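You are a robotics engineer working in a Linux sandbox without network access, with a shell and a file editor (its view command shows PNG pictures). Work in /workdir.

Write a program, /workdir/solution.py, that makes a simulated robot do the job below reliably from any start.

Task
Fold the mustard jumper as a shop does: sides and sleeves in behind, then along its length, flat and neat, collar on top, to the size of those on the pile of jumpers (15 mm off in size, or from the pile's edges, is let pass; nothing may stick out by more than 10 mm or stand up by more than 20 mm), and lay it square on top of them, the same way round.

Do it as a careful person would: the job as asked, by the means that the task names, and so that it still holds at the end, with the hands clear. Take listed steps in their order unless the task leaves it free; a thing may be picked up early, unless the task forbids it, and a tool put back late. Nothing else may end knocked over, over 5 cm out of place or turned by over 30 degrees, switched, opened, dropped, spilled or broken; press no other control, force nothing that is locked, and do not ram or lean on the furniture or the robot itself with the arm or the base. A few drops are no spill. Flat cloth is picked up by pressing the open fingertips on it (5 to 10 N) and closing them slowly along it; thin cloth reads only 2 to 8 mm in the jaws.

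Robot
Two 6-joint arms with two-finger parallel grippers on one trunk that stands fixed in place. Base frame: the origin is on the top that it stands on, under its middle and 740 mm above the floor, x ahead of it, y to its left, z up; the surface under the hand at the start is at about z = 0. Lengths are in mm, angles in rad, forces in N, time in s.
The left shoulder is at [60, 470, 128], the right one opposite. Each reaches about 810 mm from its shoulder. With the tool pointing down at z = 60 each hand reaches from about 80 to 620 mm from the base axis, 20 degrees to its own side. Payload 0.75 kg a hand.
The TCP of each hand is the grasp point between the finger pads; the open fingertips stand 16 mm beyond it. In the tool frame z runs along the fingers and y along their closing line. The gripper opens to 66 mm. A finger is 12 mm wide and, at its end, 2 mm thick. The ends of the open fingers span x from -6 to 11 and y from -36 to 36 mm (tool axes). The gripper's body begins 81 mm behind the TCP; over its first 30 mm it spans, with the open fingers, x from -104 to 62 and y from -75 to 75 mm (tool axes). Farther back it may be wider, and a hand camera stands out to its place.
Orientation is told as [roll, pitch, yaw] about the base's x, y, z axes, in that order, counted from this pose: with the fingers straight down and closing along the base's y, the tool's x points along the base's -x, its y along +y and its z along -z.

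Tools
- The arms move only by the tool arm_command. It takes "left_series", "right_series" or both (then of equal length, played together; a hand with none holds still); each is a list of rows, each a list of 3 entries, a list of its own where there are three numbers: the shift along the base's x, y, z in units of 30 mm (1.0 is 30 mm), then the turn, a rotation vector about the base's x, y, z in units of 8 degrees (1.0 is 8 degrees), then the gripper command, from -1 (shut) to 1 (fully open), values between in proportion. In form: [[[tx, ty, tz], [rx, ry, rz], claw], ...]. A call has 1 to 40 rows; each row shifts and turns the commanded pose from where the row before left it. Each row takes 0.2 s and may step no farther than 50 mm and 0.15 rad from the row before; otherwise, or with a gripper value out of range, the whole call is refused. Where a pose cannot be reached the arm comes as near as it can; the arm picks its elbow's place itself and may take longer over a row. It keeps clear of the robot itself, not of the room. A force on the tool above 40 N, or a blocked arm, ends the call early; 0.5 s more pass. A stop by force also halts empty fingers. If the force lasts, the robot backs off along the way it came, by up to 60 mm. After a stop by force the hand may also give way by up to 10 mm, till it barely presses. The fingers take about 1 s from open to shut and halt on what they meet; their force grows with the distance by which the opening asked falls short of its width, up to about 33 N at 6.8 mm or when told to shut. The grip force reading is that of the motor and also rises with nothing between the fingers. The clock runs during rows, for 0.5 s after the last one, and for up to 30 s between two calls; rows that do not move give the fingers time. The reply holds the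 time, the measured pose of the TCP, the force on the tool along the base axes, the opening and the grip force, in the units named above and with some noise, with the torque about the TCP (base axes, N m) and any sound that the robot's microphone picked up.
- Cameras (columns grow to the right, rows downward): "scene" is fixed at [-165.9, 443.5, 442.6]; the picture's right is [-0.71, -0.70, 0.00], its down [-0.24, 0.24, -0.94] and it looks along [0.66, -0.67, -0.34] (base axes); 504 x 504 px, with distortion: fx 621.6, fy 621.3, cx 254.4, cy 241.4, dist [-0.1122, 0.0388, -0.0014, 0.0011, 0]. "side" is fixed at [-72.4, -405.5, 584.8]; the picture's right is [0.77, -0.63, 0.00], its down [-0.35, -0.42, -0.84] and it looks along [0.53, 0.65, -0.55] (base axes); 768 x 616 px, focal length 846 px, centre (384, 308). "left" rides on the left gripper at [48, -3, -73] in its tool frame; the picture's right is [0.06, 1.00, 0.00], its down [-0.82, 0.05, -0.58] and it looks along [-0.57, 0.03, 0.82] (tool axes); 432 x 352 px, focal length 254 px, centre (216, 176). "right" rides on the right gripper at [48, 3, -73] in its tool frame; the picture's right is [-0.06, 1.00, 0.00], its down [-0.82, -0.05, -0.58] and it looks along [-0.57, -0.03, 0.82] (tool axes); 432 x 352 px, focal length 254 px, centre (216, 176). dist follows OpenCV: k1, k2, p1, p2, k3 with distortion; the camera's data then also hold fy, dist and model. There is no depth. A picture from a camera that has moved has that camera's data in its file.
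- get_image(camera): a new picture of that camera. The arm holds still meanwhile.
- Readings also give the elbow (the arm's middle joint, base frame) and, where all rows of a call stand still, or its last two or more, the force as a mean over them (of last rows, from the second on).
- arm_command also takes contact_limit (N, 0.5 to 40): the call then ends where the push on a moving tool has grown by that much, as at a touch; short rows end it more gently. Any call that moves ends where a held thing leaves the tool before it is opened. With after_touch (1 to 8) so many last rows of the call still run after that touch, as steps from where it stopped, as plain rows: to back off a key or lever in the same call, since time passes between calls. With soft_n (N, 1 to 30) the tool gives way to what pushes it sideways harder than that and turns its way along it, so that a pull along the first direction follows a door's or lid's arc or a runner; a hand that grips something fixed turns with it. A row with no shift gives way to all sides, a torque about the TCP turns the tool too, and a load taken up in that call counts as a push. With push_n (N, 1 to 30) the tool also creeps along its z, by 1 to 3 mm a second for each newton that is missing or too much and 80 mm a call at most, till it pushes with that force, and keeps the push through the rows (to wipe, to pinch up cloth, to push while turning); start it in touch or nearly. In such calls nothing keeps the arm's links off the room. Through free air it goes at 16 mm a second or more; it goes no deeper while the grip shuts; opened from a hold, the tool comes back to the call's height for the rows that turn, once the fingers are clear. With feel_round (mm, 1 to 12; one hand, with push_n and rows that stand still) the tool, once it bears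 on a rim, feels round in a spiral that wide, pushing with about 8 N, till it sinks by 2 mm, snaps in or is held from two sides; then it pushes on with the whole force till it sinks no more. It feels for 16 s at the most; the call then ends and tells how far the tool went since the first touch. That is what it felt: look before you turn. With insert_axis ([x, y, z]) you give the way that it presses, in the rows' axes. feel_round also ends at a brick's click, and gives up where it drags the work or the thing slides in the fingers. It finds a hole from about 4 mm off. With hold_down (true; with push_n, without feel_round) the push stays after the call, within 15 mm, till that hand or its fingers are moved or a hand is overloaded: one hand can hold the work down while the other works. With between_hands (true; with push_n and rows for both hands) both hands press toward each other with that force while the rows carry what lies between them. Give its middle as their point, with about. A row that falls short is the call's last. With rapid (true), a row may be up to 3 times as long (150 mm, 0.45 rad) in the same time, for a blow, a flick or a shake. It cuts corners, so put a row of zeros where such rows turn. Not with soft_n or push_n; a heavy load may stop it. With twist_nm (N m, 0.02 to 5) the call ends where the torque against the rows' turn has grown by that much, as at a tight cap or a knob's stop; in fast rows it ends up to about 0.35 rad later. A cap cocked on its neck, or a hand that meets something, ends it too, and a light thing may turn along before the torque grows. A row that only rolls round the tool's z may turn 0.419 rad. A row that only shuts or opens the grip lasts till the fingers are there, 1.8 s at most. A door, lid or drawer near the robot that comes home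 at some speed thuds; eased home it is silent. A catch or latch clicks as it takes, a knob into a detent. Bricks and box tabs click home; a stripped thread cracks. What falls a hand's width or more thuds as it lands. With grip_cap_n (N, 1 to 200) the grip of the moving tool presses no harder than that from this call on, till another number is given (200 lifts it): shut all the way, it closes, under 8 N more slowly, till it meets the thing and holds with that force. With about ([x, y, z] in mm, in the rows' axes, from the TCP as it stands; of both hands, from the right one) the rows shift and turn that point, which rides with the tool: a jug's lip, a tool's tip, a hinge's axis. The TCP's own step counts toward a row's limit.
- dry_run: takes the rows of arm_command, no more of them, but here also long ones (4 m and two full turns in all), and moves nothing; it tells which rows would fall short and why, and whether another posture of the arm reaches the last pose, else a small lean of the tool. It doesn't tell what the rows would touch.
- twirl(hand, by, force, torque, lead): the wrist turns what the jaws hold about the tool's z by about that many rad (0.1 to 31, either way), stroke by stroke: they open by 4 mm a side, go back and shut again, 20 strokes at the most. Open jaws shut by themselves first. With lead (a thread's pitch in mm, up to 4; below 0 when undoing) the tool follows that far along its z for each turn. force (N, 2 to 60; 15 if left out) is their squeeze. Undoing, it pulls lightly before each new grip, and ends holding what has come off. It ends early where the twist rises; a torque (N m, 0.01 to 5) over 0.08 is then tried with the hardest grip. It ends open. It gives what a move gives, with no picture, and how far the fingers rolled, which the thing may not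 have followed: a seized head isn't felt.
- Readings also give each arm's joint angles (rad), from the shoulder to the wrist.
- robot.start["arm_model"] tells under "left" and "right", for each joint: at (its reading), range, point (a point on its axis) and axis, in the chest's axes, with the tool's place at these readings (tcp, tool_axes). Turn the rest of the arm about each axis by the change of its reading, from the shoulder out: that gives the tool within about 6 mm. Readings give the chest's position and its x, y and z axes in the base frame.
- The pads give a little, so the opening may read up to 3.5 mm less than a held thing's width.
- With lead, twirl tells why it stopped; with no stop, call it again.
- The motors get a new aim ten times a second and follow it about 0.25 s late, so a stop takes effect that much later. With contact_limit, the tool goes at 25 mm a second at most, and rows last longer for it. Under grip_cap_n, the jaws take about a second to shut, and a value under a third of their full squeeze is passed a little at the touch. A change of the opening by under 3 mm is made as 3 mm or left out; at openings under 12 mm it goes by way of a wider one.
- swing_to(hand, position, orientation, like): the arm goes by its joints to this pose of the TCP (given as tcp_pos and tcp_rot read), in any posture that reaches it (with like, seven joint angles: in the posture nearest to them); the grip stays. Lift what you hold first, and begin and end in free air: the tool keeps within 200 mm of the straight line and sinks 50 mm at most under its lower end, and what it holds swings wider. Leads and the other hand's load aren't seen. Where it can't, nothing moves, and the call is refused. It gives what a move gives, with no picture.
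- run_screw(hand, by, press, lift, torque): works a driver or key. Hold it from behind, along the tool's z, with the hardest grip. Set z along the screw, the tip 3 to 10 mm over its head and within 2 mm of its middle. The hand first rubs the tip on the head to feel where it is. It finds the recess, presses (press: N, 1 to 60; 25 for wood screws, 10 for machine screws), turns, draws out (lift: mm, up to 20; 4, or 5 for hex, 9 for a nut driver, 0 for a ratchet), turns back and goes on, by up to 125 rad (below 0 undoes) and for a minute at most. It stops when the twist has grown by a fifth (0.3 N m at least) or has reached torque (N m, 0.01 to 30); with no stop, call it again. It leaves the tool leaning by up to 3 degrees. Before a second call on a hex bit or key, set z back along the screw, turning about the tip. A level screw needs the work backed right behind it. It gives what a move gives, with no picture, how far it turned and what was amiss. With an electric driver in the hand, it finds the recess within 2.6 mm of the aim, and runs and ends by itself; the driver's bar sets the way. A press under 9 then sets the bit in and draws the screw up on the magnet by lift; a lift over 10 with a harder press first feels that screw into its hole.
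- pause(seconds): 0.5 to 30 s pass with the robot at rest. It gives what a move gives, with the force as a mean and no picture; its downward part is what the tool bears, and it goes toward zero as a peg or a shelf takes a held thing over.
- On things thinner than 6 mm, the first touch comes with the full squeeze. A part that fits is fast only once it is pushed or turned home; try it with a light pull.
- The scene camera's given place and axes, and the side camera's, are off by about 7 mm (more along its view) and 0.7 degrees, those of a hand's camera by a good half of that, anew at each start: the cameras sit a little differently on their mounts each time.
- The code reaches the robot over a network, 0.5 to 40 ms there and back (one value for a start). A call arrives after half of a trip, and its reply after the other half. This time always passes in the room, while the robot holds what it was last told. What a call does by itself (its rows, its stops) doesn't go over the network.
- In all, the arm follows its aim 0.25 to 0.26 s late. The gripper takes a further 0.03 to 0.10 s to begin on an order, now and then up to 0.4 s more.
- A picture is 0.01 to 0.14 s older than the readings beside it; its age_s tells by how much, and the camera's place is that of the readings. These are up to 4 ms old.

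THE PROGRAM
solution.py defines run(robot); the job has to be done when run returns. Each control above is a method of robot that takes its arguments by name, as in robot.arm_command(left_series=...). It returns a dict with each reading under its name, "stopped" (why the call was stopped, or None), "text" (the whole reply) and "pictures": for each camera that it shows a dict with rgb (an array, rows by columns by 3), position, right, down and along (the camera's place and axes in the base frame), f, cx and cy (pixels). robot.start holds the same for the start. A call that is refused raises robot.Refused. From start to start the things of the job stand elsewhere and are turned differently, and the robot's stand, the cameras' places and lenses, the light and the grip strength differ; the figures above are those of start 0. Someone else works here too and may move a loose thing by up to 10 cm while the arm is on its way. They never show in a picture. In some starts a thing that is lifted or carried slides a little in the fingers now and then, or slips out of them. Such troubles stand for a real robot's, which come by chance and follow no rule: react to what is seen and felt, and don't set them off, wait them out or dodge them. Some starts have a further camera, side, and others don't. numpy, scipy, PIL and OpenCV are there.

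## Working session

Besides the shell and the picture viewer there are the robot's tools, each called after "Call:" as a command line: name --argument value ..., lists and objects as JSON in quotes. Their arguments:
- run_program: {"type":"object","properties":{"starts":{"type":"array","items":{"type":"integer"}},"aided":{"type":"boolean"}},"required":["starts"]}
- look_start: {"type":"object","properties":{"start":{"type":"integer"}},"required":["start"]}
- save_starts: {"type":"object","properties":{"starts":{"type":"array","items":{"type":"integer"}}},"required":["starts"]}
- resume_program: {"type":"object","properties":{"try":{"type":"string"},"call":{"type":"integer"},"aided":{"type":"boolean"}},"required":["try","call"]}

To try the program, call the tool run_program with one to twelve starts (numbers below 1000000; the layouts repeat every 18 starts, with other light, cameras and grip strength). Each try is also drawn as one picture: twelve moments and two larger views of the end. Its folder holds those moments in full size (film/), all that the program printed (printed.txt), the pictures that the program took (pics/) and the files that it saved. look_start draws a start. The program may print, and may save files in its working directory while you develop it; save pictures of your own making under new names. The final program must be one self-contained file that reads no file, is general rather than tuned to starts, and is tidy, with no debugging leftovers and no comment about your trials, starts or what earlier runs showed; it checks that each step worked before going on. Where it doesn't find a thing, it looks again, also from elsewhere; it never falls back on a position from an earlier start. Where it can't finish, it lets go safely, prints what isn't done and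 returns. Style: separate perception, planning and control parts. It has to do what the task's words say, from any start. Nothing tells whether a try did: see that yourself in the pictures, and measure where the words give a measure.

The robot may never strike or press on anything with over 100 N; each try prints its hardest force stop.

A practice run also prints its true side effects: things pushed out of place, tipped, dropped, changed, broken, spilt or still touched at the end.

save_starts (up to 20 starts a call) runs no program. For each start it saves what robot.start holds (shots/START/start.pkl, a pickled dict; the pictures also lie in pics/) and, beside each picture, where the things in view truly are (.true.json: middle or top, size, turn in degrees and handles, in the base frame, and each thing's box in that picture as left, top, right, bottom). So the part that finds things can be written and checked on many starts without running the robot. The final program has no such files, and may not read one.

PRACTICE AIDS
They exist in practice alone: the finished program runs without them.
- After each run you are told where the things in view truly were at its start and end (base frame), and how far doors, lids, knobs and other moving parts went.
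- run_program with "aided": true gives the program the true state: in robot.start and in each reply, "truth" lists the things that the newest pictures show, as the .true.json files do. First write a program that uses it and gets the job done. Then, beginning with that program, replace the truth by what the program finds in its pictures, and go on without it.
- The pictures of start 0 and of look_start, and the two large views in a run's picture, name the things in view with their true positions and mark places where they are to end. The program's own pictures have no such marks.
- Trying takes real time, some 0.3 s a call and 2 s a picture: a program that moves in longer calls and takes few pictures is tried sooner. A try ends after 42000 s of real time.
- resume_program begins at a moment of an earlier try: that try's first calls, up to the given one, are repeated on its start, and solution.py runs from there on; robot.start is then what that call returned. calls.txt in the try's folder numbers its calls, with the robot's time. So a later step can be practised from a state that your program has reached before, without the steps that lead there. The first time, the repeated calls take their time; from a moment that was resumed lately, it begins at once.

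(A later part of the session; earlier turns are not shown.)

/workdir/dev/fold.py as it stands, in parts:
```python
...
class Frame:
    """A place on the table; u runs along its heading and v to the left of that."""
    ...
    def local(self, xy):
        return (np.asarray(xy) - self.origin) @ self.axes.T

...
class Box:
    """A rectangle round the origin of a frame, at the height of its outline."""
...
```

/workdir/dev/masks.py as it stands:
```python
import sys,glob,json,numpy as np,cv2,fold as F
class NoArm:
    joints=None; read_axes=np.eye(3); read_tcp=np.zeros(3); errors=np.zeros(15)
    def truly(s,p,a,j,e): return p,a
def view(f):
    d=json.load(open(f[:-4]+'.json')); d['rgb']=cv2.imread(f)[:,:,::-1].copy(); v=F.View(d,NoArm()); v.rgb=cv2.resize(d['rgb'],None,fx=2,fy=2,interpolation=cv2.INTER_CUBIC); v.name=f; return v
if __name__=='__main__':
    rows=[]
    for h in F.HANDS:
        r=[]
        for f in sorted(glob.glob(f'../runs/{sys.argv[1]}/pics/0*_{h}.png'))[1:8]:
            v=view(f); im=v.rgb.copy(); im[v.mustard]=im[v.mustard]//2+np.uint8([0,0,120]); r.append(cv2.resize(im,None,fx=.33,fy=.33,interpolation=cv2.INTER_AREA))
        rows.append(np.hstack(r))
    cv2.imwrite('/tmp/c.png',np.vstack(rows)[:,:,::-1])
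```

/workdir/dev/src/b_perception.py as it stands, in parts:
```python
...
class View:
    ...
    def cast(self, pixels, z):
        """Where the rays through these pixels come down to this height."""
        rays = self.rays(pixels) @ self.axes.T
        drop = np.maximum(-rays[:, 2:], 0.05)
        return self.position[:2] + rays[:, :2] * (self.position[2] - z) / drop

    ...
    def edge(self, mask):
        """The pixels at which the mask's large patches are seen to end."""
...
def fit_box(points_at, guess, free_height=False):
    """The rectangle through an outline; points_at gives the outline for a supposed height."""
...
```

Call:
run_program --starts '[234,235,236,237,238,239,240,241,242,243,244,245]'

```text
start 234: the program ran to its end; ended at 414 s after 308 calls; force stops 0; side effects: none; picture: runs/060_start234/film.png
truly, at the start (base frame, mm): mustard jumper middle [367.0, 0.0, 2.0], its own corners (two of the hem, then the upper outer ends) [[468.0, 353.0, 6.0], [468.0, -353.0, 6.0], [225.0, -164.0, 1.0], [225.0, 164.0, 1.0]], the middle of its top edge [184.0, 0.0, 2.0], 100% lying open; folded blue jumper middle [398.0, 563.0, 64.0], turned 90.0 degrees; folded red jumper middle [393.0, 562.0, 38.0], turned 91.0 degrees; folded green jumper middle [397.0, 557.0, 13.0], turned 88.0 degrees
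truly, at the end (base frame, mm): mustard jumper middle [428.0, 559.0, 92.0], its own corners (two of the hem, then the upper outer ends) [[482.0, 595.0, 91.0], [468.0, 521.0, 89.0], [375.0, 584.0, 90.0], [371.0, 545.0, 88.0]], the middle of its top edge [327.0, 564.0, 90.0], 21% lying open; folded blue jumper middle [401.0, 561.0, 64.0], turned 90.0 degrees; folded red jumper middle [397.0, 560.0, 38.0], turned 90.0 degrees; folded green jumper middle [401.0, 558.0, 13.0], turned 88.0 degrees
The jumper lies folded on the pile.

start 235: the program ran to its end; ended at 411 s after 328 calls; force stops 0; side effects: none; picture: runs/060_start235/film.png
truly, at the start (base frame, mm): mustard jumper middle [367.0, 0.0, 2.0], its own corners (two of the hem, then the upper outer ends) [[468.0, 353.0, 6.0], [468.0, -353.0, 6.0], [225.0, -164.0, 1.0], [225.0, 164.0, 1.0]], the middle of its top edge [184.0, 0.0, 2.0], 100% lying open; folded blue jumper middle [392.0, 544.0, 64.0], turned 108.0 degrees; folded red jumper middle [389.0, 531.0, 38.0], turned 109.0 degrees; folded green jumper middle [397.0, 527.0, 13.0], turned 106.0 degrees
truly, at the end (base frame, mm): mustard jumper middle [417.0, 542.0, 92.0], its own corners (two of the hem, then the upper outer ends) [[450.0, 600.0, 85.0], [462.0, 512.0, 84.0], [370.0, 553.0, 87.0], [360.0, 505.0, 82.0]], the middle of its top edge [317.0, 514.0, 89.0], 21% lying open; folded blue jumper middle [392.0, 541.0, 64.0], turned 107.0 degrees; folded red jumper middle [390.0, 529.0, 38.0], turned 108.0 degrees; folded green jumper middle [395.0, 528.0, 13.0], turned 105.0 degrees
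The jumper lies folded on the pile.

start 236: the program ran to its end; ended at 465 s after 351 calls; force stops 0; side effects: none; picture: runs/060_start236/film.png
truly, at the start (base frame, mm): mustard jumper middle [277.0, -64.0, 2.0], its own corners (two of the hem, then the upper outer ends) [[372.0, 291.0, 6.0], [384.0, -415.0, 6.0], [138.0, -231.0, 1.0], [133.0, 98.0, 1.0]], the middle of its top edge [94.0, -67.0, 2.0], 100% lying open
truly, at the end (base frame, mm): mustard jumper middle [304.0, 578.0, 93.0], its own corners (two of the hem, then the upper outer ends) [[336.0, 630.0, 86.0], [367.0, 562.0, 94.0], [237.0, 577.0, 96.0], [262.0, 539.0, 86.0]], the middle of its top edge [204.0, 531.0, 80.0], 22% lying open; folded blue jumper middle [283.0, 570.0, 64.0], turned 122.0 degrees; folded red jumper middle [277.0, 560.0, 38.0], turned 123.0 degrees; folded green jumper middle [285.0, 560.0, 13.0], turned 119.0 degrees
The jumper lies folded on the pile.

start 237: the program ran to its end; ended at 412 s after 321 calls; force stops 0; side effects: none; picture: runs/060_start237/film.png
truly, at the start (base frame, mm): mustard jumper middle [367.0, 0.0, 2.0], its own corners (two of the hem, then the upper outer ends) [[468.0, 353.0, 6.0], [468.0, -353.0, 6.0], [225.0, -164.0, 1.0], [225.0, 164.0, 1.0]], the middle of its top edge [184.0, 0.0, 2.0], 100% lying open; folded blue jumper middle [468.0, 532.0, 64.0], turned 91.0 degrees
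truly, at the end (base frame, mm): mustard jumper middle [497.0, 530.0, 92.0], its own corners (two of the hem, then the upper outer ends) [[550.0, 558.0, 94.0], [530.0, 496.0, 90.0], [444.0, 568.0, 86.0], [463.0, 524.0, 84.0]], the middle of its top edge [394.0, 546.0, 94.0], 21% lying open; folded blue jumper middle [469.0, 530.0, 64.0], turned 88.0 degrees; folded green jumper middle [469.0, 528.0, 13.0], turned 87.0 degrees
The jumper lies folded on the pile.

start 238: the program ran to its end; ended at 416 s after 324 calls; force stops 0; side effects: none; picture: runs/060_start238/film.png
truly, at the start (base frame, mm): mustard jumper middle [383.0, -10.0, 2.0], its own corners (two of the hem, then the upper outer ends) [[527.0, 328.0, 6.0], [439.0, -373.0, 6.0], [222.0, -155.0, 1.0], [263.0, 171.0, 1.0]], the middle of its top edge [201.0, 13.0, 2.0], 100% lying open; folded blue jumper middle [428.0, 580.0, 64.0], turned 63.0 degrees; folded red jumper middle [427.0, 583.0, 38.0], turned 64.0 degrees; folded green jumper middle [429.0, 575.0, 13.0], turned 61.0 degrees
truly, at the end (base frame, mm): mustard jumper middle [446.0, 568.0, 93.0], its own corners (two of the hem, then the upper outer ends) [[507.0, 573.0, 96.0], [470.0, 514.0, 95.0], [406.0, 622.0, 96.0], [382.0, 576.0, 90.0]], the middle of its top edge [354.0, 615.0, 93.0], 21% lying open; folded blue jumper middle [426.0, 580.0, 64.0], turned 66.0 degrees; folded red jumper middle [424.0, 583.0, 38.0], turned 67.0 degrees; folded green jumper middle [429.0, 579.0, 13.0], turned 64.0 degrees
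The jumper lies folded on the pile.

start 239: the program ran to its end; ended at 475 s after 360 calls; force stops 0; side effects: none; picture: runs/060_start239/film.png
truly, at the start (base frame, mm): mustard jumper middle [417.0, -144.0, 2.0], its own corners (two of the hem, then the upper outer ends) [[506.0, 213.0, 6.0], [530.0, -493.0, 6.0], [281.0, -313.0, 1.0], [270.0, 15.0, 1.0]], the middle of its top edge [234.0, -150.0, 2.0], 100% lying open; folded blue jumper middle [425.0, 427.0, 64.0], turned 100.0 degrees; folded red jumper middle [422.0, 413.0, 38.0], turned 101.0 degrees; folded green jumper middle [429.0, 411.0, 13.0], turned 98.0 degrees
truly, at the end (base frame, mm): mustard jumper middle [451.0, 431.0, 92.0], its own corners (two of the hem, then the upper outer ends) [[494.0, 473.0, 85.0], [497.0, 388.0, 85.0], [387.0, 477.0, 88.0], [412.0, 418.0, 81.0]], the middle of its top edge [351.0, 415.0, 95.0], 22% lying open; folded blue jumper middle [426.0, 428.0, 64.0], turned 97.0 degrees; folded red jumper middle [424.0, 418.0, 38.0], turned 98.0 degrees; folded green jumper middle [429.0, 420.0, 13.0], turned 94.0 degrees
The jumper lies folded on the pile.

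start 240: the program ran to its end; ended at 462 s after 355 calls; force stops 0; side effects: none; picture: runs/060_start240/film.png
truly, at the start (base frame, mm): mustard jumper middle [367.0, -50.0, 2.0], its own corners (two of the hem, then the upper outer ends) [[468.0, 303.0, 6.0], [468.0, -403.0, 6.0], [225.0, -214.0, 1.0], [225.0, 114.0, 1.0]], the middle of its top edge [184.0, -50.0, 2.0], 100% lying open; folded blue jumper middle [336.0, 478.0, 64.0], turned 111.0 degrees; folded red jumper middle [333.0, 465.0, 38.0], turned 112.0 degrees; folded green jumper middle [340.0, 462.0, 13.0], turned 110.0 degrees
truly, at the end (base frame, mm): mustard jumper middle [361.0, 478.0, 92.0], its own corners (two of the hem, then the upper outer ends) [[401.0, 509.0, 93.0], [417.0, 443.0, 94.0], [303.0, 493.0, 85.0], [317.0, 434.0, 85.0]], the middle of its top edge [262.0, 444.0, 84.0], 22% lying open; folded blue jumper middle [339.0, 475.0, 64.0], turned 111.0 degrees; folded red jumper middle [337.0, 463.0, 38.0], turned 112.0 degrees; folded green jumper middle [342.0, 461.0, 13.0], turned 109.0 degrees
The jumper lies folded on the pile.

start 241: the program ran to its end; ended at 407 s after 324 calls; force stops 0; side effects: none; picture: runs/060_start241/film.png
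truly, at the start (base frame, mm): mustard jumper middle [406.0, -65.0, 2.0], its own corners (two of the hem, then the upper outer ends) [[511.0, 287.0, 6.0], [503.0, -419.0, 6.0], [263.0, -228.0, 1.0], [266.0, 101.0, 1.0]], the middle of its top edge [223.0, -63.0, 2.0], 100% lying open
truly, at the end (base frame, mm): mustard jumper middle [475.0, 565.0, 93.0], its own corners (two of the hem, then the upper outer ends) [[514.0, 611.0, 90.0], [529.0, 528.0, 93.0], [414.0, 574.0, 91.0], [436.0, 540.0, 87.0]], the middle of its top edge [372.0, 561.0, 92.0], 21% lying open; folded blue jumper middle [448.0, 561.0, 64.0], turned 102.0 degrees; folded green jumper middle [452.0, 547.0, 13.0], turned 100.0 degrees
The jumper lies folded on the pile.

start 242: the program ran to its end; ended at 429 s after 333 calls; force stops 0; side effects: none; picture: runs/060_start242/film.png
truly, at the start (base frame, mm): mustard jumper middle [305.0, -62.0, 2.0], its own corners (two of the hem, then the upper outer ends) [[368.0, 300.0, 6.0], [443.0, -403.0, 6.0], [182.0, -241.0, 1.0], [147.0, 86.0, 1.0]], the middle of its top edge [123.0, -82.0, 2.0], 100% lying open; folded blue jumper middle [333.0, 529.0, 64.0], turned 81.0 degrees; folded red jumper middle [325.0, 530.0, 38.0], turned 82.0 degrees
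truly, at the end (base frame, mm): mustard jumper middle [360.0, 522.0, 92.0], its own corners (two of the hem, then the upper outer ends) [[402.0, 574.0, 84.0], [402.0, 472.0, 83.0], [302.0, 547.0, 82.0], [316.0, 507.0, 89.0]], the middle of its top edge [255.0, 532.0, 92.0], 22% lying open; folded blue jumper middle [335.0, 526.0, 64.0], turned 83.0 degrees; folded red jumper middle [327.0, 527.0, 38.0], turned 84.0 degrees; folded green jumper middle [333.0, 524.0, 13.0], turned 81.0 degrees
The jumper lies folded on the pile.

start 243: the program ran to its end; ended at 407 s after 325 calls; force stops 0; side effects: none; picture: runs/060_start243/film.png
truly, at the start (base frame, mm): mustard jumper middle [317.0, 0.0, 2.0], its own corners (two of the hem, then the upper outer ends) [[418.0, 353.0, 6.0], [418.0, -353.0, 6.0], [175.0, -164.0, 1.0], [175.0, 164.0, 1.0]], the middle of its top edge [134.0, 0.0, 2.0], 100% lying open
truly, at the end (base frame, mm): mustard jumper middle [329.0, 561.0, 93.0], its own corners (two of the hem, then the upper outer ends) [[380.0, 599.0, 86.0], [373.0, 521.0, 86.0], [281.0, 573.0, 88.0], [265.0, 520.0, 86.0]], the middle of its top edge [218.0, 563.0, 86.0], 21% lying open; folded blue jumper middle [303.0, 557.0, 64.0], turned 98.0 degrees; folded red jumper middle [300.0, 545.0, 38.0], turned 99.0 degrees; folded green jumper middle [306.0, 547.0, 13.0], turned 96.0 degrees
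The jumper lies folded on the pile.

start 244: the program ran to its end; ended at 405 s after 315 calls; force stops 0; side effects: none; picture: runs/060_start244/film.png
truly, at the start (base frame, mm): mustard jumper middle [377.0, -44.0, 2.0], its own corners (two of the hem, then the upper outer ends) [[494.0, 304.0, 6.0], [462.0, -402.0, 6.0], [228.0, -202.0, 1.0], [243.0, 126.0, 1.0]], the middle of its top edge [194.0, -36.0, 2.0], 100% lying open; folded blue jumper middle [329.0, 533.0, 64.0], turned 74.0 degrees; folded red jumper middle [324.0, 535.0, 38.0], turned 75.0 degrees; folded green jumper middle [329.0, 528.0, 13.0], turned 73.0 degrees
truly, at the end (base frame, mm): mustard jumper middle [357.0, 525.0, 94.0], its own corners (two of the hem, then the upper outer ends) [[399.0, 534.0, 86.0], [385.0, 472.0, 95.0], [307.0, 557.0, 88.0], [298.0, 509.0, 86.0]], the middle of its top edge [261.0, 555.0, 98.0], 21% lying open; folded blue jumper middle [330.0, 531.0, 64.0], turned 81.0 degrees; folded red jumper middle [323.0, 532.0, 38.0], turned 81.0 degrees; folded green jumper middle [330.0, 529.0, 13.0], turned 78.0 degrees
The jumper lies folded on the pile.

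start 245: the program ran to its end; ended at 428 s after 338 calls; force stops 0; side effects: none; picture: runs/060_start245/film.png
truly, at the start (base frame, mm): mustard jumper middle [402.0, -8.0, 2.0], its own corners (two of the hem, then the upper outer ends) [[506.0, 344.0, 6.0], [500.0, -362.0, 6.0], [259.0, -171.0, 1.0], [262.0, 157.0, 1.0]], the middle of its top edge [219.0, -6.0, 2.0], 100% lying open; folded blue jumper middle [428.0, 588.0, 64.0], turned 109.0 degrees; folded red jumper middle [425.0, 575.0, 38.0], turned 110.0 degrees; folded green jumper middle [433.0, 571.0, 13.0], turned 107.0 degrees
truly, at the end (base frame, mm): mustard jumper middle [461.0, 594.0, 92.0], its own corners (two of the hem, then the upper outer ends) [[499.0, 645.0, 88.0], [517.0, 561.0, 84.0], [384.0, 609.0, 84.0], [423.0, 579.0, 88.0]], the middle of its top edge [359.0, 549.0, 80.0], 22% lying open; folded blue jumper middle [429.0, 589.0, 64.0], turned 108.0 degrees; folded green jumper middle [432.0, 576.0, 13.0], turned 105.0 degrees
The jumper lies folded on the pile.
```

```bash
cd /workdir/dev; python score2.py 060
```

```text
234 near/far/right/left median [83, 89, 85, 86] max [87, 91, 91, 88] size 172x171 (178x179) turn -2.7 slab 171x167 W [162, 170, 172, 172, 178]
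235 near/far/right/left median [83, 87, 89, 82] max [91, 88, 93, 88] size 169x171 (179x181) turn -1.0 slab 170x165 W [166, 169, 172, 174, 176]
236 near/far/right/left median [86, 88, 82, 86] max [98, 89, 91, 90] size 174x169 (187x181) turn -5.0 slab 166x162 W [167, 169, 169, 168, 172]
237 near/far/right/left median [80, 93, 78, 91] max [92, 94, 91, 93] size 172x169 (186x184) turn -1.7 slab 167x162 W [152, 165, 169, 175, 182]
238 near/far/right/left median [83, 87, 85, 82] max [93, 89, 88, 89] size 170x167 (181x177) turn -4.4 slab 172x167 W [165, 171, 167, 169, 160]
239 near/far/right/left median [82, 91, 85, 87] max [94, 94, 92, 93] size 173x171 (188x185) turn -5.1 slab 169x165 W [159, 174, 171, 173, 177]
240 near/far/right/left median [87, 84, 89, 91] max [96, 85, 95, 92] size 171x179 (181x187) turn -0.9 slab 169x165 W [170, 177, 181, 185, 181]
241 near/far/right/left median [84, 88, 81, 87] max [91, 89, 89, 90] size 172x169 (180x178) turn -3.8 slab 177x172 W [156, 164, 169, 172, 172]
242 near/far/right/left median [84, 91, 85, 86] max [95, 93, 93, 88] size 174x171 (188x181) turn 2.1 slab 170x165 W [163, 170, 171, 179, 178]
243 near/far/right/left median [82, 85, 81, 88] max [95, 94, 88, 90] size 167x170 (189x178) turn -3.6 slab 166x162 W [166, 168, 170, 176, 178]
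244 near/far/right/left median [83, 87, 82, 87] max [90, 90, 88, 90] size 170x169 (179x178) turn -3.1 slab 173x168 W [160, 167, 168, 174, 173]
245 near/far/right/left median [78, 97, 89, 83] max [89, 98, 94, 86] size 175x172 (187x179) turn -1.2 slab 166x162 W [164, 168, 172, 175, 176]
mean [ 82.9  88.9  84.3  86.3  92.5  91.1  91.1  89.7 163.  169.9 171.3 174.8
 175.6] sd [2.4 3.4 3.3 2.8 3.  3.5 2.2 2.1 4.9 3.4 3.3 4.2 5.6]
```

View /tmp/s.png

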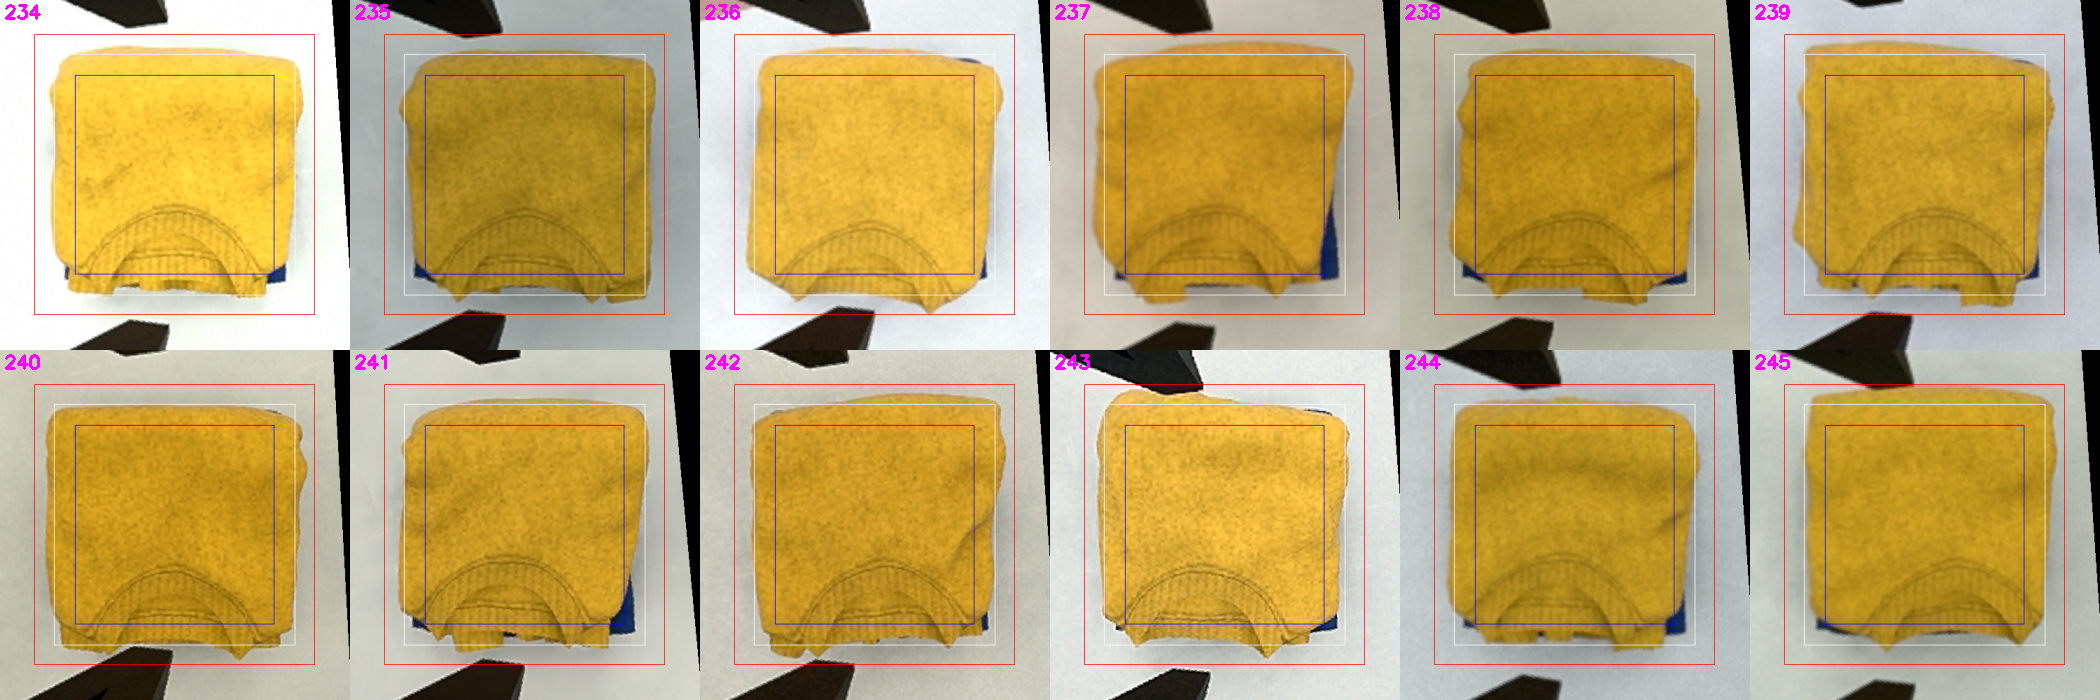

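```bash
cd /workdir/runs; ls 060_start234 060_start234/film; tail -3 060_start234/calls.txt; ls 060_start234/pics | tail -5; python -c "
from PIL import Image; print(Image.open('060_start234/film.png').size)"
```

```text
060_start234:
calls.txt
film
film.png
pics
printed.txt
solution.py

060_start234/film:
00_0s.png
01_33s.png
02_50s.png
03_74s.png
04_94s.png
05_124s.png
06_149s.png
07_187s.png
08_220s.png
09_279s.png
10_334s.png
11_414s.png
306 408.4 s arm_command
307 408.4 s get_image
308 413.8 s arm_command
322_left.png
325_left.json
325_left.png
345_left.json
345_left.png
(1280, 1000)
```

View /workdir/runs/060_start245/film.png

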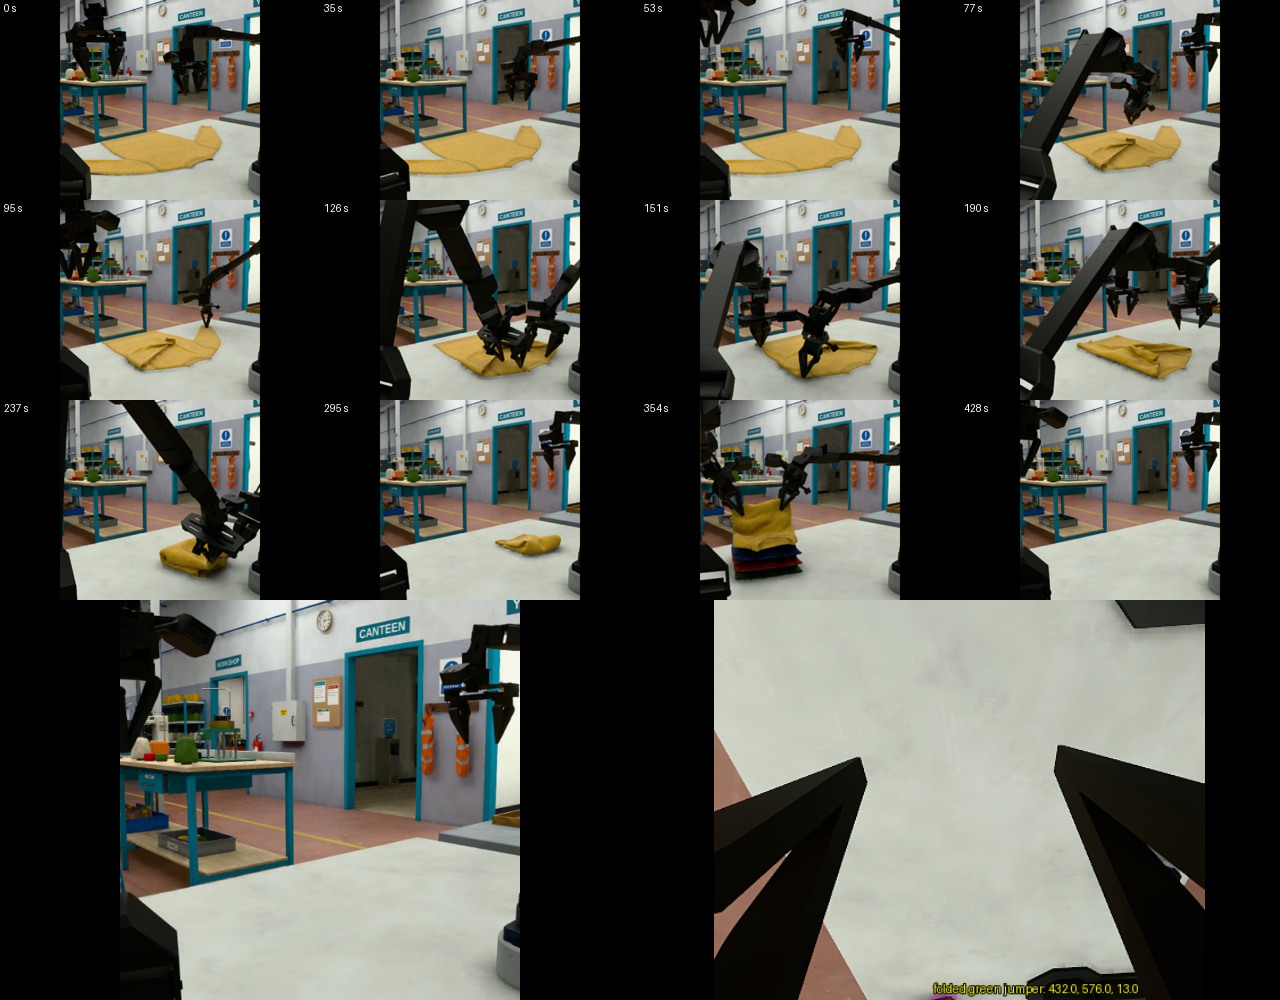

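```bash
cd /workdir/dev; cat > ends.py <<'E'
import sys,glob,json,numpy as np,cv2,fold as F
from masks import view
ims=[]
for run in sorted(glob.glob(f'/workdir/runs/{sys.argv[1]}_start*')):
    f=sorted(glob.glob(run+'/pics/*_left.png'))[-1]; v=view(f); z=92
    P=v.cast(v.edge(v.mustard),z); P=P[np.linalg.norm(P-np.median(P,0),axis=1)<170]
    b=F.fit_box(lambda z:P,F.Box(F.Frame(*P.mean(0),0),0,0,0)); L=b.frame.local(P)
    out=[-L[:,0].min()-b.length/2,L[:,0].max()-b.length/2,-L[:,1].min()-b.width/2,L[:,1].max()-b.width/2]
    print(run[-3:],f'{b.length:.0f}x{b.width:.0f} heading {b.frame.heading:.0f} beyond own rectangle',np.round(out).astype(int).tolist())
    im=cv2.imread(f); cv2.putText(im,run[-3:],(4,18),0,.6,(255,0,255),2); ims.append(im)
cv2.imwrite('/tmp/e.png',np.vstack([np.hstack(ims[i:i+4]) for i in range(0,len(ims),4)]))
E
python ends.py 060
```

```text
234 172x172 heading -8 beyond own rectangle [5, 3, 4, 6]
235 165x167 heading 16 beyond own rectangle [7, 2, 2, 7]
236 170x166 heading 25 beyond own rectangle [8, 3, 3, 2]
237 173x171 heading -1 beyond own rectangle [12, 3, 11, 3]
238 169x165 heading -25 beyond own rectangle [8, 3, 3, 5]
239 171x172 heading 3 beyond own rectangle [7, 3, 3, 6]
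240 172x180 heading 16 beyond own rectangle [9, 2, 6, 2]
241 174x171 heading 9 beyond own rectangle [11, 3, 5, 3]
242 170x170 heading -8 beyond own rectangle [10, 4, 9, 3]
243 171x172 heading 4 beyond own rectangle [8, 6, 3, 5]
244 167x167 heading -14 beyond own rectangle [5, 4, 6, 2]
245 178x175 heading 18 beyond own rectangle [12, 2, 4, 4]
```

View /tmp/e.png

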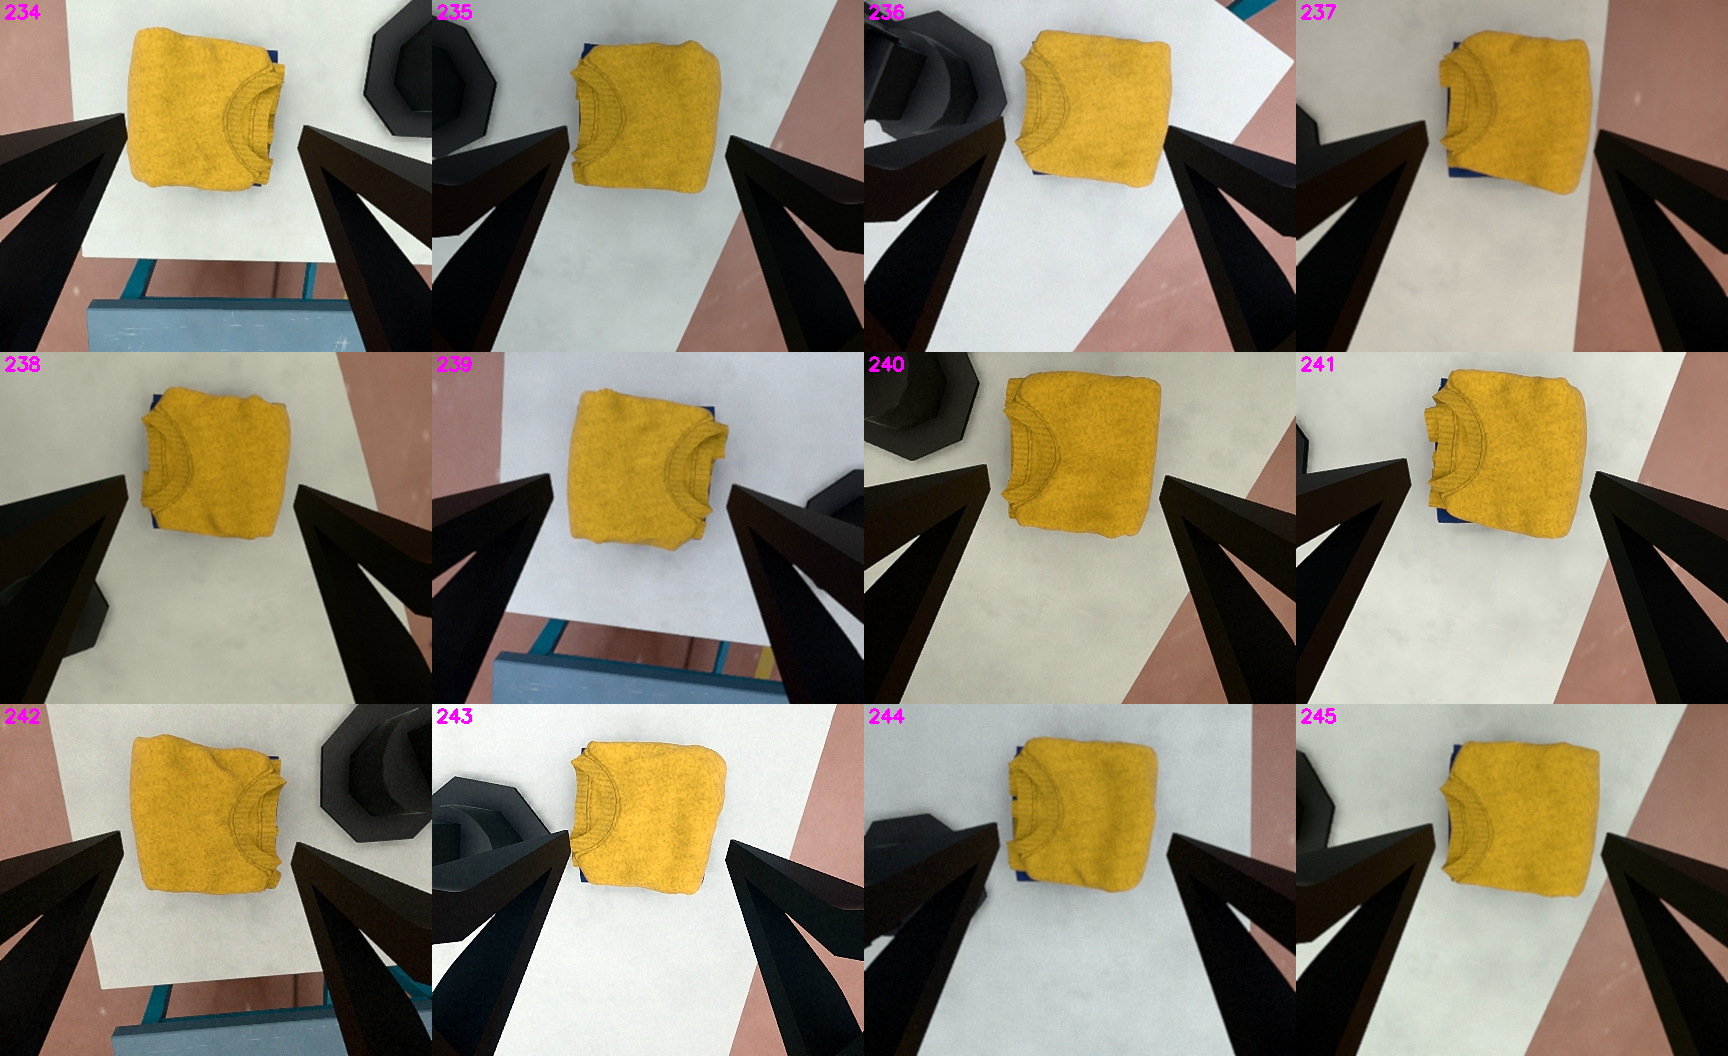

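Call:
run_program --starts '[246,247,248,249,250,251,5003,17420,90417,333338,612349,874512]'

```text
start 246: the program ran to its end; ended at 420 s after 333 calls; force stops 0; side effects: none; picture: runs/061_start246/film.png
truly, at the start (base frame, mm): mustard jumper middle [267.0, 50.0, 2.0], its own corners (two of the hem, then the upper outer ends) [[368.0, 403.0, 6.0], [368.0, -303.0, 6.0], [125.0, -114.0, 1.0], [125.0, 214.0, 1.0]], the middle of its top edge [84.0, 50.0, 2.0], 100% lying open
truly, at the end (base frame, mm): mustard jumper middle [329.0, 620.0, 92.0], its own corners (two of the hem, then the upper outer ends) [[372.0, 672.0, 86.0], [385.0, 605.0, 93.0], [267.0, 606.0, 84.0], [295.0, 580.0, 89.0]], the middle of its top edge [210.0, 605.0, 72.0], 22% lying open; folded blue jumper middle [311.0, 611.0, 64.0], turned 111.0 degrees; folded red jumper middle [309.0, 599.0, 38.0], turned 112.0 degrees; folded green jumper middle [315.0, 598.0, 13.0], turned 108.0 degrees
The jumper lies folded on the pile.

start 247: the program ran to its end; ended at 404 s after 318 calls; force stops 0; side effects: none; picture: runs/061_start247/film.png
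truly, at the start (base frame, mm): mustard jumper middle [340.0, -64.0, 2.0], its own corners (two of the hem, then the upper outer ends) [[383.0, 301.0, 6.0], [496.0, -396.0, 6.0], [226.0, -249.0, 1.0], [174.0, 76.0, 1.0]], the middle of its top edge [159.0, -93.0, 2.0], 100% lying open
truly, at the end (base frame, mm): mustard jumper middle [393.0, 556.0, 92.0], its own corners (two of the hem, then the upper outer ends) [[431.0, 617.0, 86.0], [452.0, 530.0, 84.0], [333.0, 565.0, 84.0], [348.0, 529.0, 98.0]], the middle of its top edge [287.0, 528.0, 80.0], 22% lying open; folded blue jumper middle [371.0, 550.0, 64.0], turned 106.0 degrees; folded red jumper middle [368.0, 537.0, 38.0], turned 107.0 degrees; folded green jumper middle [374.0, 536.0, 13.0], turned 104.0 degrees
The jumper lies folded on the pile.

start 248: the program ran to its end; ended at 407 s after 336 calls; force stops 0; side effects: none; picture: runs/061_start248/film.png
truly, at the start (base frame, mm): mustard jumper middle [342.0, -170.0, 2.0], its own corners (two of the hem, then the upper outer ends) [[507.0, 158.0, 6.0], [375.0, -536.0, 6.0], [172.0, -305.0, 1.0], [234.0, 18.0, 1.0]], the middle of its top edge [162.0, -136.0, 2.0], 100% lying open; folded blue jumper middle [394.0, 413.0, 64.0], turned 95.0 degrees; folded red jumper middle [390.0, 405.0, 38.0], turned 96.0 degrees; folded green jumper middle [397.0, 403.0, 13.0], turned 93.0 degrees
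truly, at the end (base frame, mm): mustard jumper middle [419.0, 422.0, 92.0], its own corners (two of the hem, then the upper outer ends) [[456.0, 479.0, 84.0], [461.0, 362.0, 83.0], [369.0, 460.0, 86.0], [368.0, 414.0, 83.0]], the middle of its top edge [314.0, 425.0, 84.0], 22% lying open; folded blue jumper middle [397.0, 422.0, 64.0], turned 89.0 degrees; folded red jumper middle [393.0, 422.0, 38.0], turned 90.0 degrees; folded green jumper middle [397.0, 419.0, 13.0], turned 87.0 degrees
The jumper lies folded on the pile.

start 249: the program ran to its end; ended at 389 s after 303 calls; force stops 0; side effects: none; picture: runs/061_start249/film.png
truly, at the start (base frame, mm): mustard jumper middle [320.0, -56.0, 2.0], its own corners (two of the hem, then the upper outer ends) [[413.0, 299.0, 6.0], [429.0, -407.0, 6.0], [182.0, -223.0, 1.0], [175.0, 105.0, 1.0]], the middle of its top edge [137.0, -60.0, 2.0], 100% lying open; folded blue jumper middle [373.0, 548.0, 64.0], turned 60.0 degrees
truly, at the end (base frame, mm): mustard jumper middle [399.0, 539.0, 92.0], its own corners (two of the hem, then the upper outer ends) [[456.0, 553.0, 93.0], [413.0, 489.0, 88.0], [356.0, 591.0, 85.0], [340.0, 545.0, 89.0]], the middle of its top edge [308.0, 576.0, 91.0], 21% lying open; folded blue jumper middle [375.0, 549.0, 64.0], turned 68.0 degrees; folded red jumper middle [373.0, 552.0, 38.0], turned 69.0 degrees; folded green jumper middle [379.0, 548.0, 13.0], turned 66.0 degrees
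The jumper lies folded on the pile.

start 250: the program ran to its end; ended at 432 s after 330 calls; force stops 0; side effects: none; picture: runs/061_start250/film.png
truly, at the start (base frame, mm): mustard jumper middle [441.0, 10.0, 2.0], its own corners (two of the hem, then the upper outer ends) [[536.0, 365.0, 6.0], [548.0, -341.0, 6.0], [302.0, -157.0, 1.0], [297.0, 172.0, 1.0]], the middle of its top edge [258.0, 7.0, 2.0], 100% lying open
truly, at the end (base frame, mm): mustard jumper middle [476.0, 595.0, 95.0], its own corners (two of the hem, then the upper outer ends) [[516.0, 604.0, 87.0], [501.0, 546.0, 91.0], [434.0, 642.0, 90.0], [421.0, 602.0, 83.0]], the middle of its top edge [386.0, 630.0, 85.0], 20% lying open; folded blue jumper middle [452.0, 602.0, 64.0], turned 68.0 degrees; folded green jumper middle [457.0, 602.0, 13.0], turned 65.0 degrees
The jumper lies folded on the pile.

start 251: the program ran to its end; ended at 442 s after 346 calls; force stops 0; side effects: none; picture: runs/061_start251/film.png
truly, at the start (base frame, mm): mustard jumper middle [392.0, -6.0, 2.0], its own corners (two of the hem, then the upper outer ends) [[503.0, 344.0, 6.0], [483.0, -362.0, 6.0], [246.0, -166.0, 1.0], [255.0, 162.0, 1.0]], the middle of its top edge [209.0, -1.0, 2.0], 100% lying open
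truly, at the end (base frame, mm): mustard jumper middle [466.0, 608.0, 93.0], its own corners (two of the hem, then the upper outer ends) [[496.0, 669.0, 85.0], [510.0, 580.0, 82.0], [409.0, 624.0, 92.0], [407.0, 577.0, 83.0]], the middle of its top edge [360.0, 580.0, 80.0], 21% lying open; folded blue jumper middle [439.0, 602.0, 64.0], turned 108.0 degrees; folded green jumper middle [442.0, 589.0, 13.0], turned 104.0 degrees
The jumper lies folded on the pile.

start 5003: the program ran to its end; ended at 411 s after 327 calls; force stops 0; side effects: none; picture: runs/061_start5003/film.png
truly, at the start (base frame, mm): mustard jumper middle [392.0, -6.0, 2.0], its own corners (two of the hem, then the upper outer ends) [[503.0, 344.0, 6.0], [483.0, -362.0, 6.0], [246.0, -166.0, 1.0], [255.0, 162.0, 1.0]], the middle of its top edge [209.0, -1.0, 2.0], 100% lying open; folded blue jumper middle [443.0, 603.0, 64.0], turned 110.0 degrees
truly, at the end (base frame, mm): mustard jumper middle [471.0, 610.0, 92.0], its own corners (two of the hem, then the upper outer ends) [[510.0, 649.0, 84.0], [517.0, 586.0, 86.0], [407.0, 621.0, 83.0], [431.0, 584.0, 89.0]], the middle of its top edge [372.0, 577.0, 86.0], 21% lying open; folded blue jumper middle [445.0, 601.0, 64.0], turned 110.0 degrees; folded red jumper middle [443.0, 589.0, 38.0], turned 110.0 degrees; folded green jumper middle [448.0, 588.0, 13.0], turned 107.0 degrees
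The jumper lies folded on the pile.

start 17420: the program ran to its end; ended at 402 s after 321 calls; force stops 0; side effects: none; picture: runs/061_start17420/film.png
truly, at the start (base frame, mm): mustard jumper middle [342.0, -170.0, 2.0], its own corners (two of the hem, then the upper outer ends) [[507.0, 158.0, 6.0], [375.0, -536.0, 6.0], [172.0, -305.0, 1.0], [234.0, 18.0, 1.0]], the middle of its top edge [162.0, -136.0, 2.0], 100% lying open; folded blue jumper middle [394.0, 413.0, 64.0], turned 95.0 degrees; folded red jumper middle [390.0, 405.0, 38.0], turned 96.0 degrees; folded green jumper middle [397.0, 403.0, 13.0], turned 93.0 degrees
truly, at the end (base frame, mm): mustard jumper middle [425.0, 418.0, 93.0], its own corners (two of the hem, then the upper outer ends) [[473.0, 432.0, 96.0], [466.0, 380.0, 92.0], [376.0, 437.0, 83.0], [385.0, 397.0, 96.0]], the middle of its top edge [322.0, 418.0, 91.0], 21% lying open; folded blue jumper middle [399.0, 418.0, 64.0], turned 95.0 degrees; folded red jumper middle [396.0, 410.0, 38.0], turned 96.0 degrees; folded green jumper middle [403.0, 411.0, 13.0], turned 93.0 degrees
The jumper lies folded on the pile.

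start 90417: the program ran to its end; ended at 429 s after 326 calls; force stops 0; side effects: none; picture: runs/061_start90417/film.png
truly, at the start (base frame, mm): mustard jumper middle [367.0, 0.0, 2.0], its own corners (two of the hem, then the upper outer ends) [[468.0, 353.0, 6.0], [468.0, -353.0, 6.0], [225.0, -164.0, 1.0], [225.0, 164.0, 1.0]], the middle of its top edge [184.0, 0.0, 2.0], 100% lying open; folded blue jumper middle [468.0, 532.0, 64.0], turned 91.0 degrees; folded red jumper middle [464.0, 530.0, 38.0], turned 92.0 degrees
truly, at the end (base frame, mm): mustard jumper middle [498.0, 528.0, 92.0], its own corners (two of the hem, then the upper outer ends) [[548.0, 550.0, 95.0], [543.0, 478.0, 89.0], [436.0, 567.0, 88.0], [445.0, 516.0, 89.0]], the middle of its top edge [394.0, 531.0, 85.0], 21% lying open; folded blue jumper middle [471.0, 528.0, 64.0], turned 91.0 degrees; folded red jumper middle [468.0, 525.0, 38.0], turned 92.0 degrees; folded green jumper middle [469.0, 526.0, 13.0], turned 88.0 degrees
The jumper lies folded on the pile.

start 333338: the program ran to its end; ended at 428 s after 341 calls; force stops 0; side effects: none; picture: runs/061_start333338/film.png
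truly, at the start (base frame, mm): mustard jumper middle [342.0, -170.0, 2.0], its own corners (two of the hem, then the upper outer ends) [[507.0, 158.0, 6.0], [375.0, -536.0, 6.0], [172.0, -305.0, 1.0], [234.0, 18.0, 1.0]], the middle of its top edge [162.0, -136.0, 2.0], 100% lying open; folded blue jumper middle [394.0, 413.0, 64.0], turned 95.0 degrees; folded red jumper middle [390.0, 405.0, 38.0], turned 96.0 degrees; folded green jumper middle [397.0, 403.0, 13.0], turned 93.0 degrees
truly, at the end (base frame, mm): mustard jumper middle [422.0, 419.0, 92.0], its own corners (two of the hem, then the upper outer ends) [[469.0, 445.0, 84.0], [471.0, 369.0, 86.0], [361.0, 456.0, 84.0], [373.0, 403.0, 88.0]], the middle of its top edge [313.0, 418.0, 84.0], 21% lying open; folded blue jumper middle [393.0, 418.0, 64.0], turned 93.0 degrees; folded red jumper middle [390.0, 412.0, 38.0], turned 94.0 degrees; folded green jumper middle [396.0, 412.0, 13.0], turned 92.0 degrees
The jumper lies folded on the pile.

start 612349: the program ran to its end; ended at 419 s after 319 calls; force stops 0; side effects: none; picture: runs/061_start612349/film.png
truly, at the start (base frame, mm): mustard jumper middle [406.0, -65.0, 2.0], its own corners (two of the hem, then the upper outer ends) [[511.0, 287.0, 6.0], [503.0, -419.0, 6.0], [263.0, -228.0, 1.0], [266.0, 101.0, 1.0]], the middle of its top edge [223.0, -63.0, 2.0], 100% lying open
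truly, at the end (base frame, mm): mustard jumper middle [468.0, 573.0, 92.0], its own corners (two of the hem, then the upper outer ends) [[485.0, 622.0, 83.0], [505.0, 543.0, 85.0], [412.0, 589.0, 83.0], [422.0, 550.0, 90.0]], the middle of its top edge [368.0, 558.0, 91.0], 21% lying open; folded blue jumper middle [442.0, 568.0, 64.0], turned 101.0 degrees; folded green jumper middle [445.0, 554.0, 13.0], turned 100.0 degrees
The jumper lies folded on the pile.

start 874512: the program ran to its end; ended at 413 s after 316 calls; force stops 0; side effects: none; picture: runs/061_start874512/film.png
truly, at the start (base frame, mm): mustard jumper middle [367.0, 0.0, 2.0], its own corners (two of the hem, then the upper outer ends) [[468.0, 353.0, 6.0], [468.0, -353.0, 6.0], [225.0, -164.0, 1.0], [225.0, 164.0, 1.0]], the middle of its top edge [184.0, 0.0, 2.0], 100% lying open; folded blue jumper middle [398.0, 563.0, 64.0], turned 90.0 degrees
truly, at the end (base frame, mm): mustard jumper middle [424.0, 558.0, 91.0], its own corners (two of the hem, then the upper outer ends) [[463.0, 601.0, 83.0], [467.0, 527.0, 91.0], [362.0, 595.0, 86.0], [381.0, 530.0, 93.0]], the middle of its top edge [318.0, 552.0, 93.0], 22% lying open; folded blue jumper middle [401.0, 560.0, 64.0], turned 90.0 degrees; folded red jumper middle [397.0, 559.0, 38.0], turned 91.0 degrees; folded green jumper middle [399.0, 558.0, 13.0], turned 87.0 degrees
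The jumper lies folded on the pile.
```

```bash
cd /workdir/dev; python score2.py 061; sed -i "s/run\[-3:\]/run.split('start')[-1]/g; s/_start\*')):/_start*'),key=lambda x:int(x.split('start')[-1])):/" ends.py; python ends.py 061
```

```text
246 near/far/right/left median [92, 86, 78, 86] max [101, 88, 91, 89] size 179x164 (189x180) turn -3.9 slab 170x166 W [167, 165, 163, 168, 173]
247 near/far/right/left median [87, 88, 85, 88] max [99, 89, 93, 89] size 175x173 (188x182) turn -3.1 slab 171x166 W [165, 169, 174, 175, 179]
248 near/far/right/left median [87, 86, 82, 92] max [99, 86, 87, 95] size 173x174 (185x182) turn -3.5 slab 171x166 W [169, 173, 176, 177, 176]
249 near/far/right/left median [85, 87, 80, 88] max [97, 88, 87, 90] size 173x168 (185x177) turn -3.0 slab 182x177 W [162, 169, 168, 170, 172]
250 near/far/right/left median [84, 86, 75, 90] max [100, 88, 80, 93] size 170x165 (188x173) turn -5.3 slab 177x172 W [162, 169, 161, 170, 163]
251 near/far/right/left median [82, 91, 87, 83] max [95, 92, 94, 86] size 173x169 (187x180) turn -3.1 slab 174x169 W [160, 165, 171, 173, 177]
5003 near/far/right/left median [80, 90, 85, 89] max [90, 92, 95, 90] size 171x174 (182x185) turn -3.1 slab 170x165 W [161, 168, 176, 176, 183]
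17420 near/far/right/left median [82, 86, 80, 84] max [93, 88, 87, 87] size 168x164 (181x174) turn -4.4 slab 172x167 W [154, 161, 165, 170, 172]
90417 near/far/right/left median [81, 90, 84, 90] max [88, 91, 89, 93] size 171x174 (179x182) turn -2.7 slab 170x165 W [169, 169, 174, 173, 174]
333338 near/far/right/left median [80, 91, 79, 89] max [90, 92, 88, 92] size 170x168 (182x180) turn -2.4 slab 174x169 W [164, 168, 167, 175, 178]
612349 near/far/right/left median [87, 91, 83, 88] max [97, 94, 89, 91] size 178x171 (191x179) turn -1.2 slab 170x165 W [161, 169, 172, 174, 175]
874512 near/far/right/left median [86, 87, 89, 87] max [93, 88, 91, 90] size 172x176 (181x181) turn -1.0 slab 168x163 W [171, 176, 175, 175, 180]
mean [ 84.5  88.2  82.2  87.8  95.2  89.7  89.2  90.5 164.2 169.  170.5 173.5
 175.7] sd [3.6 2.  3.8 2.5 4.1 2.2 3.7 2.4 4.7 3.7 5.  2.7 5. ]
246 183x168 heading 16 beyond own rectangle [10, 2, 6, 2]
247 176x177 heading 15 beyond own rectangle [12, 3, 7, 2]
248 168x170 heading -6 beyond own rectangle [11, 3, 3, 2]
249 171x167 heading -25 beyond own rectangle [8, 3, 5, 3]
250 172x166 heading -29 beyond own rectangle [11, 4, 8, 8]
251 180x180 heading 13 beyond own rectangle [9, 3, 6, 6]
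5003 174x179 heading 15 beyond own rectangle [10, 3, 7, 4]
17420 165x161 heading -1 beyond own rectangle [8, 2, 4, 6]
90417 174x176 heading 1 beyond own rectangle [8, 2, 5, 2]
333338 170x170 heading -0 beyond own rectangle [9, 3, 6, 4]
612349 173x168 heading 11 beyond own rectangle [11, 4, 6, 2]
874512 169x173 heading -6 beyond own rectangle [9, 3, 2, 4]
```

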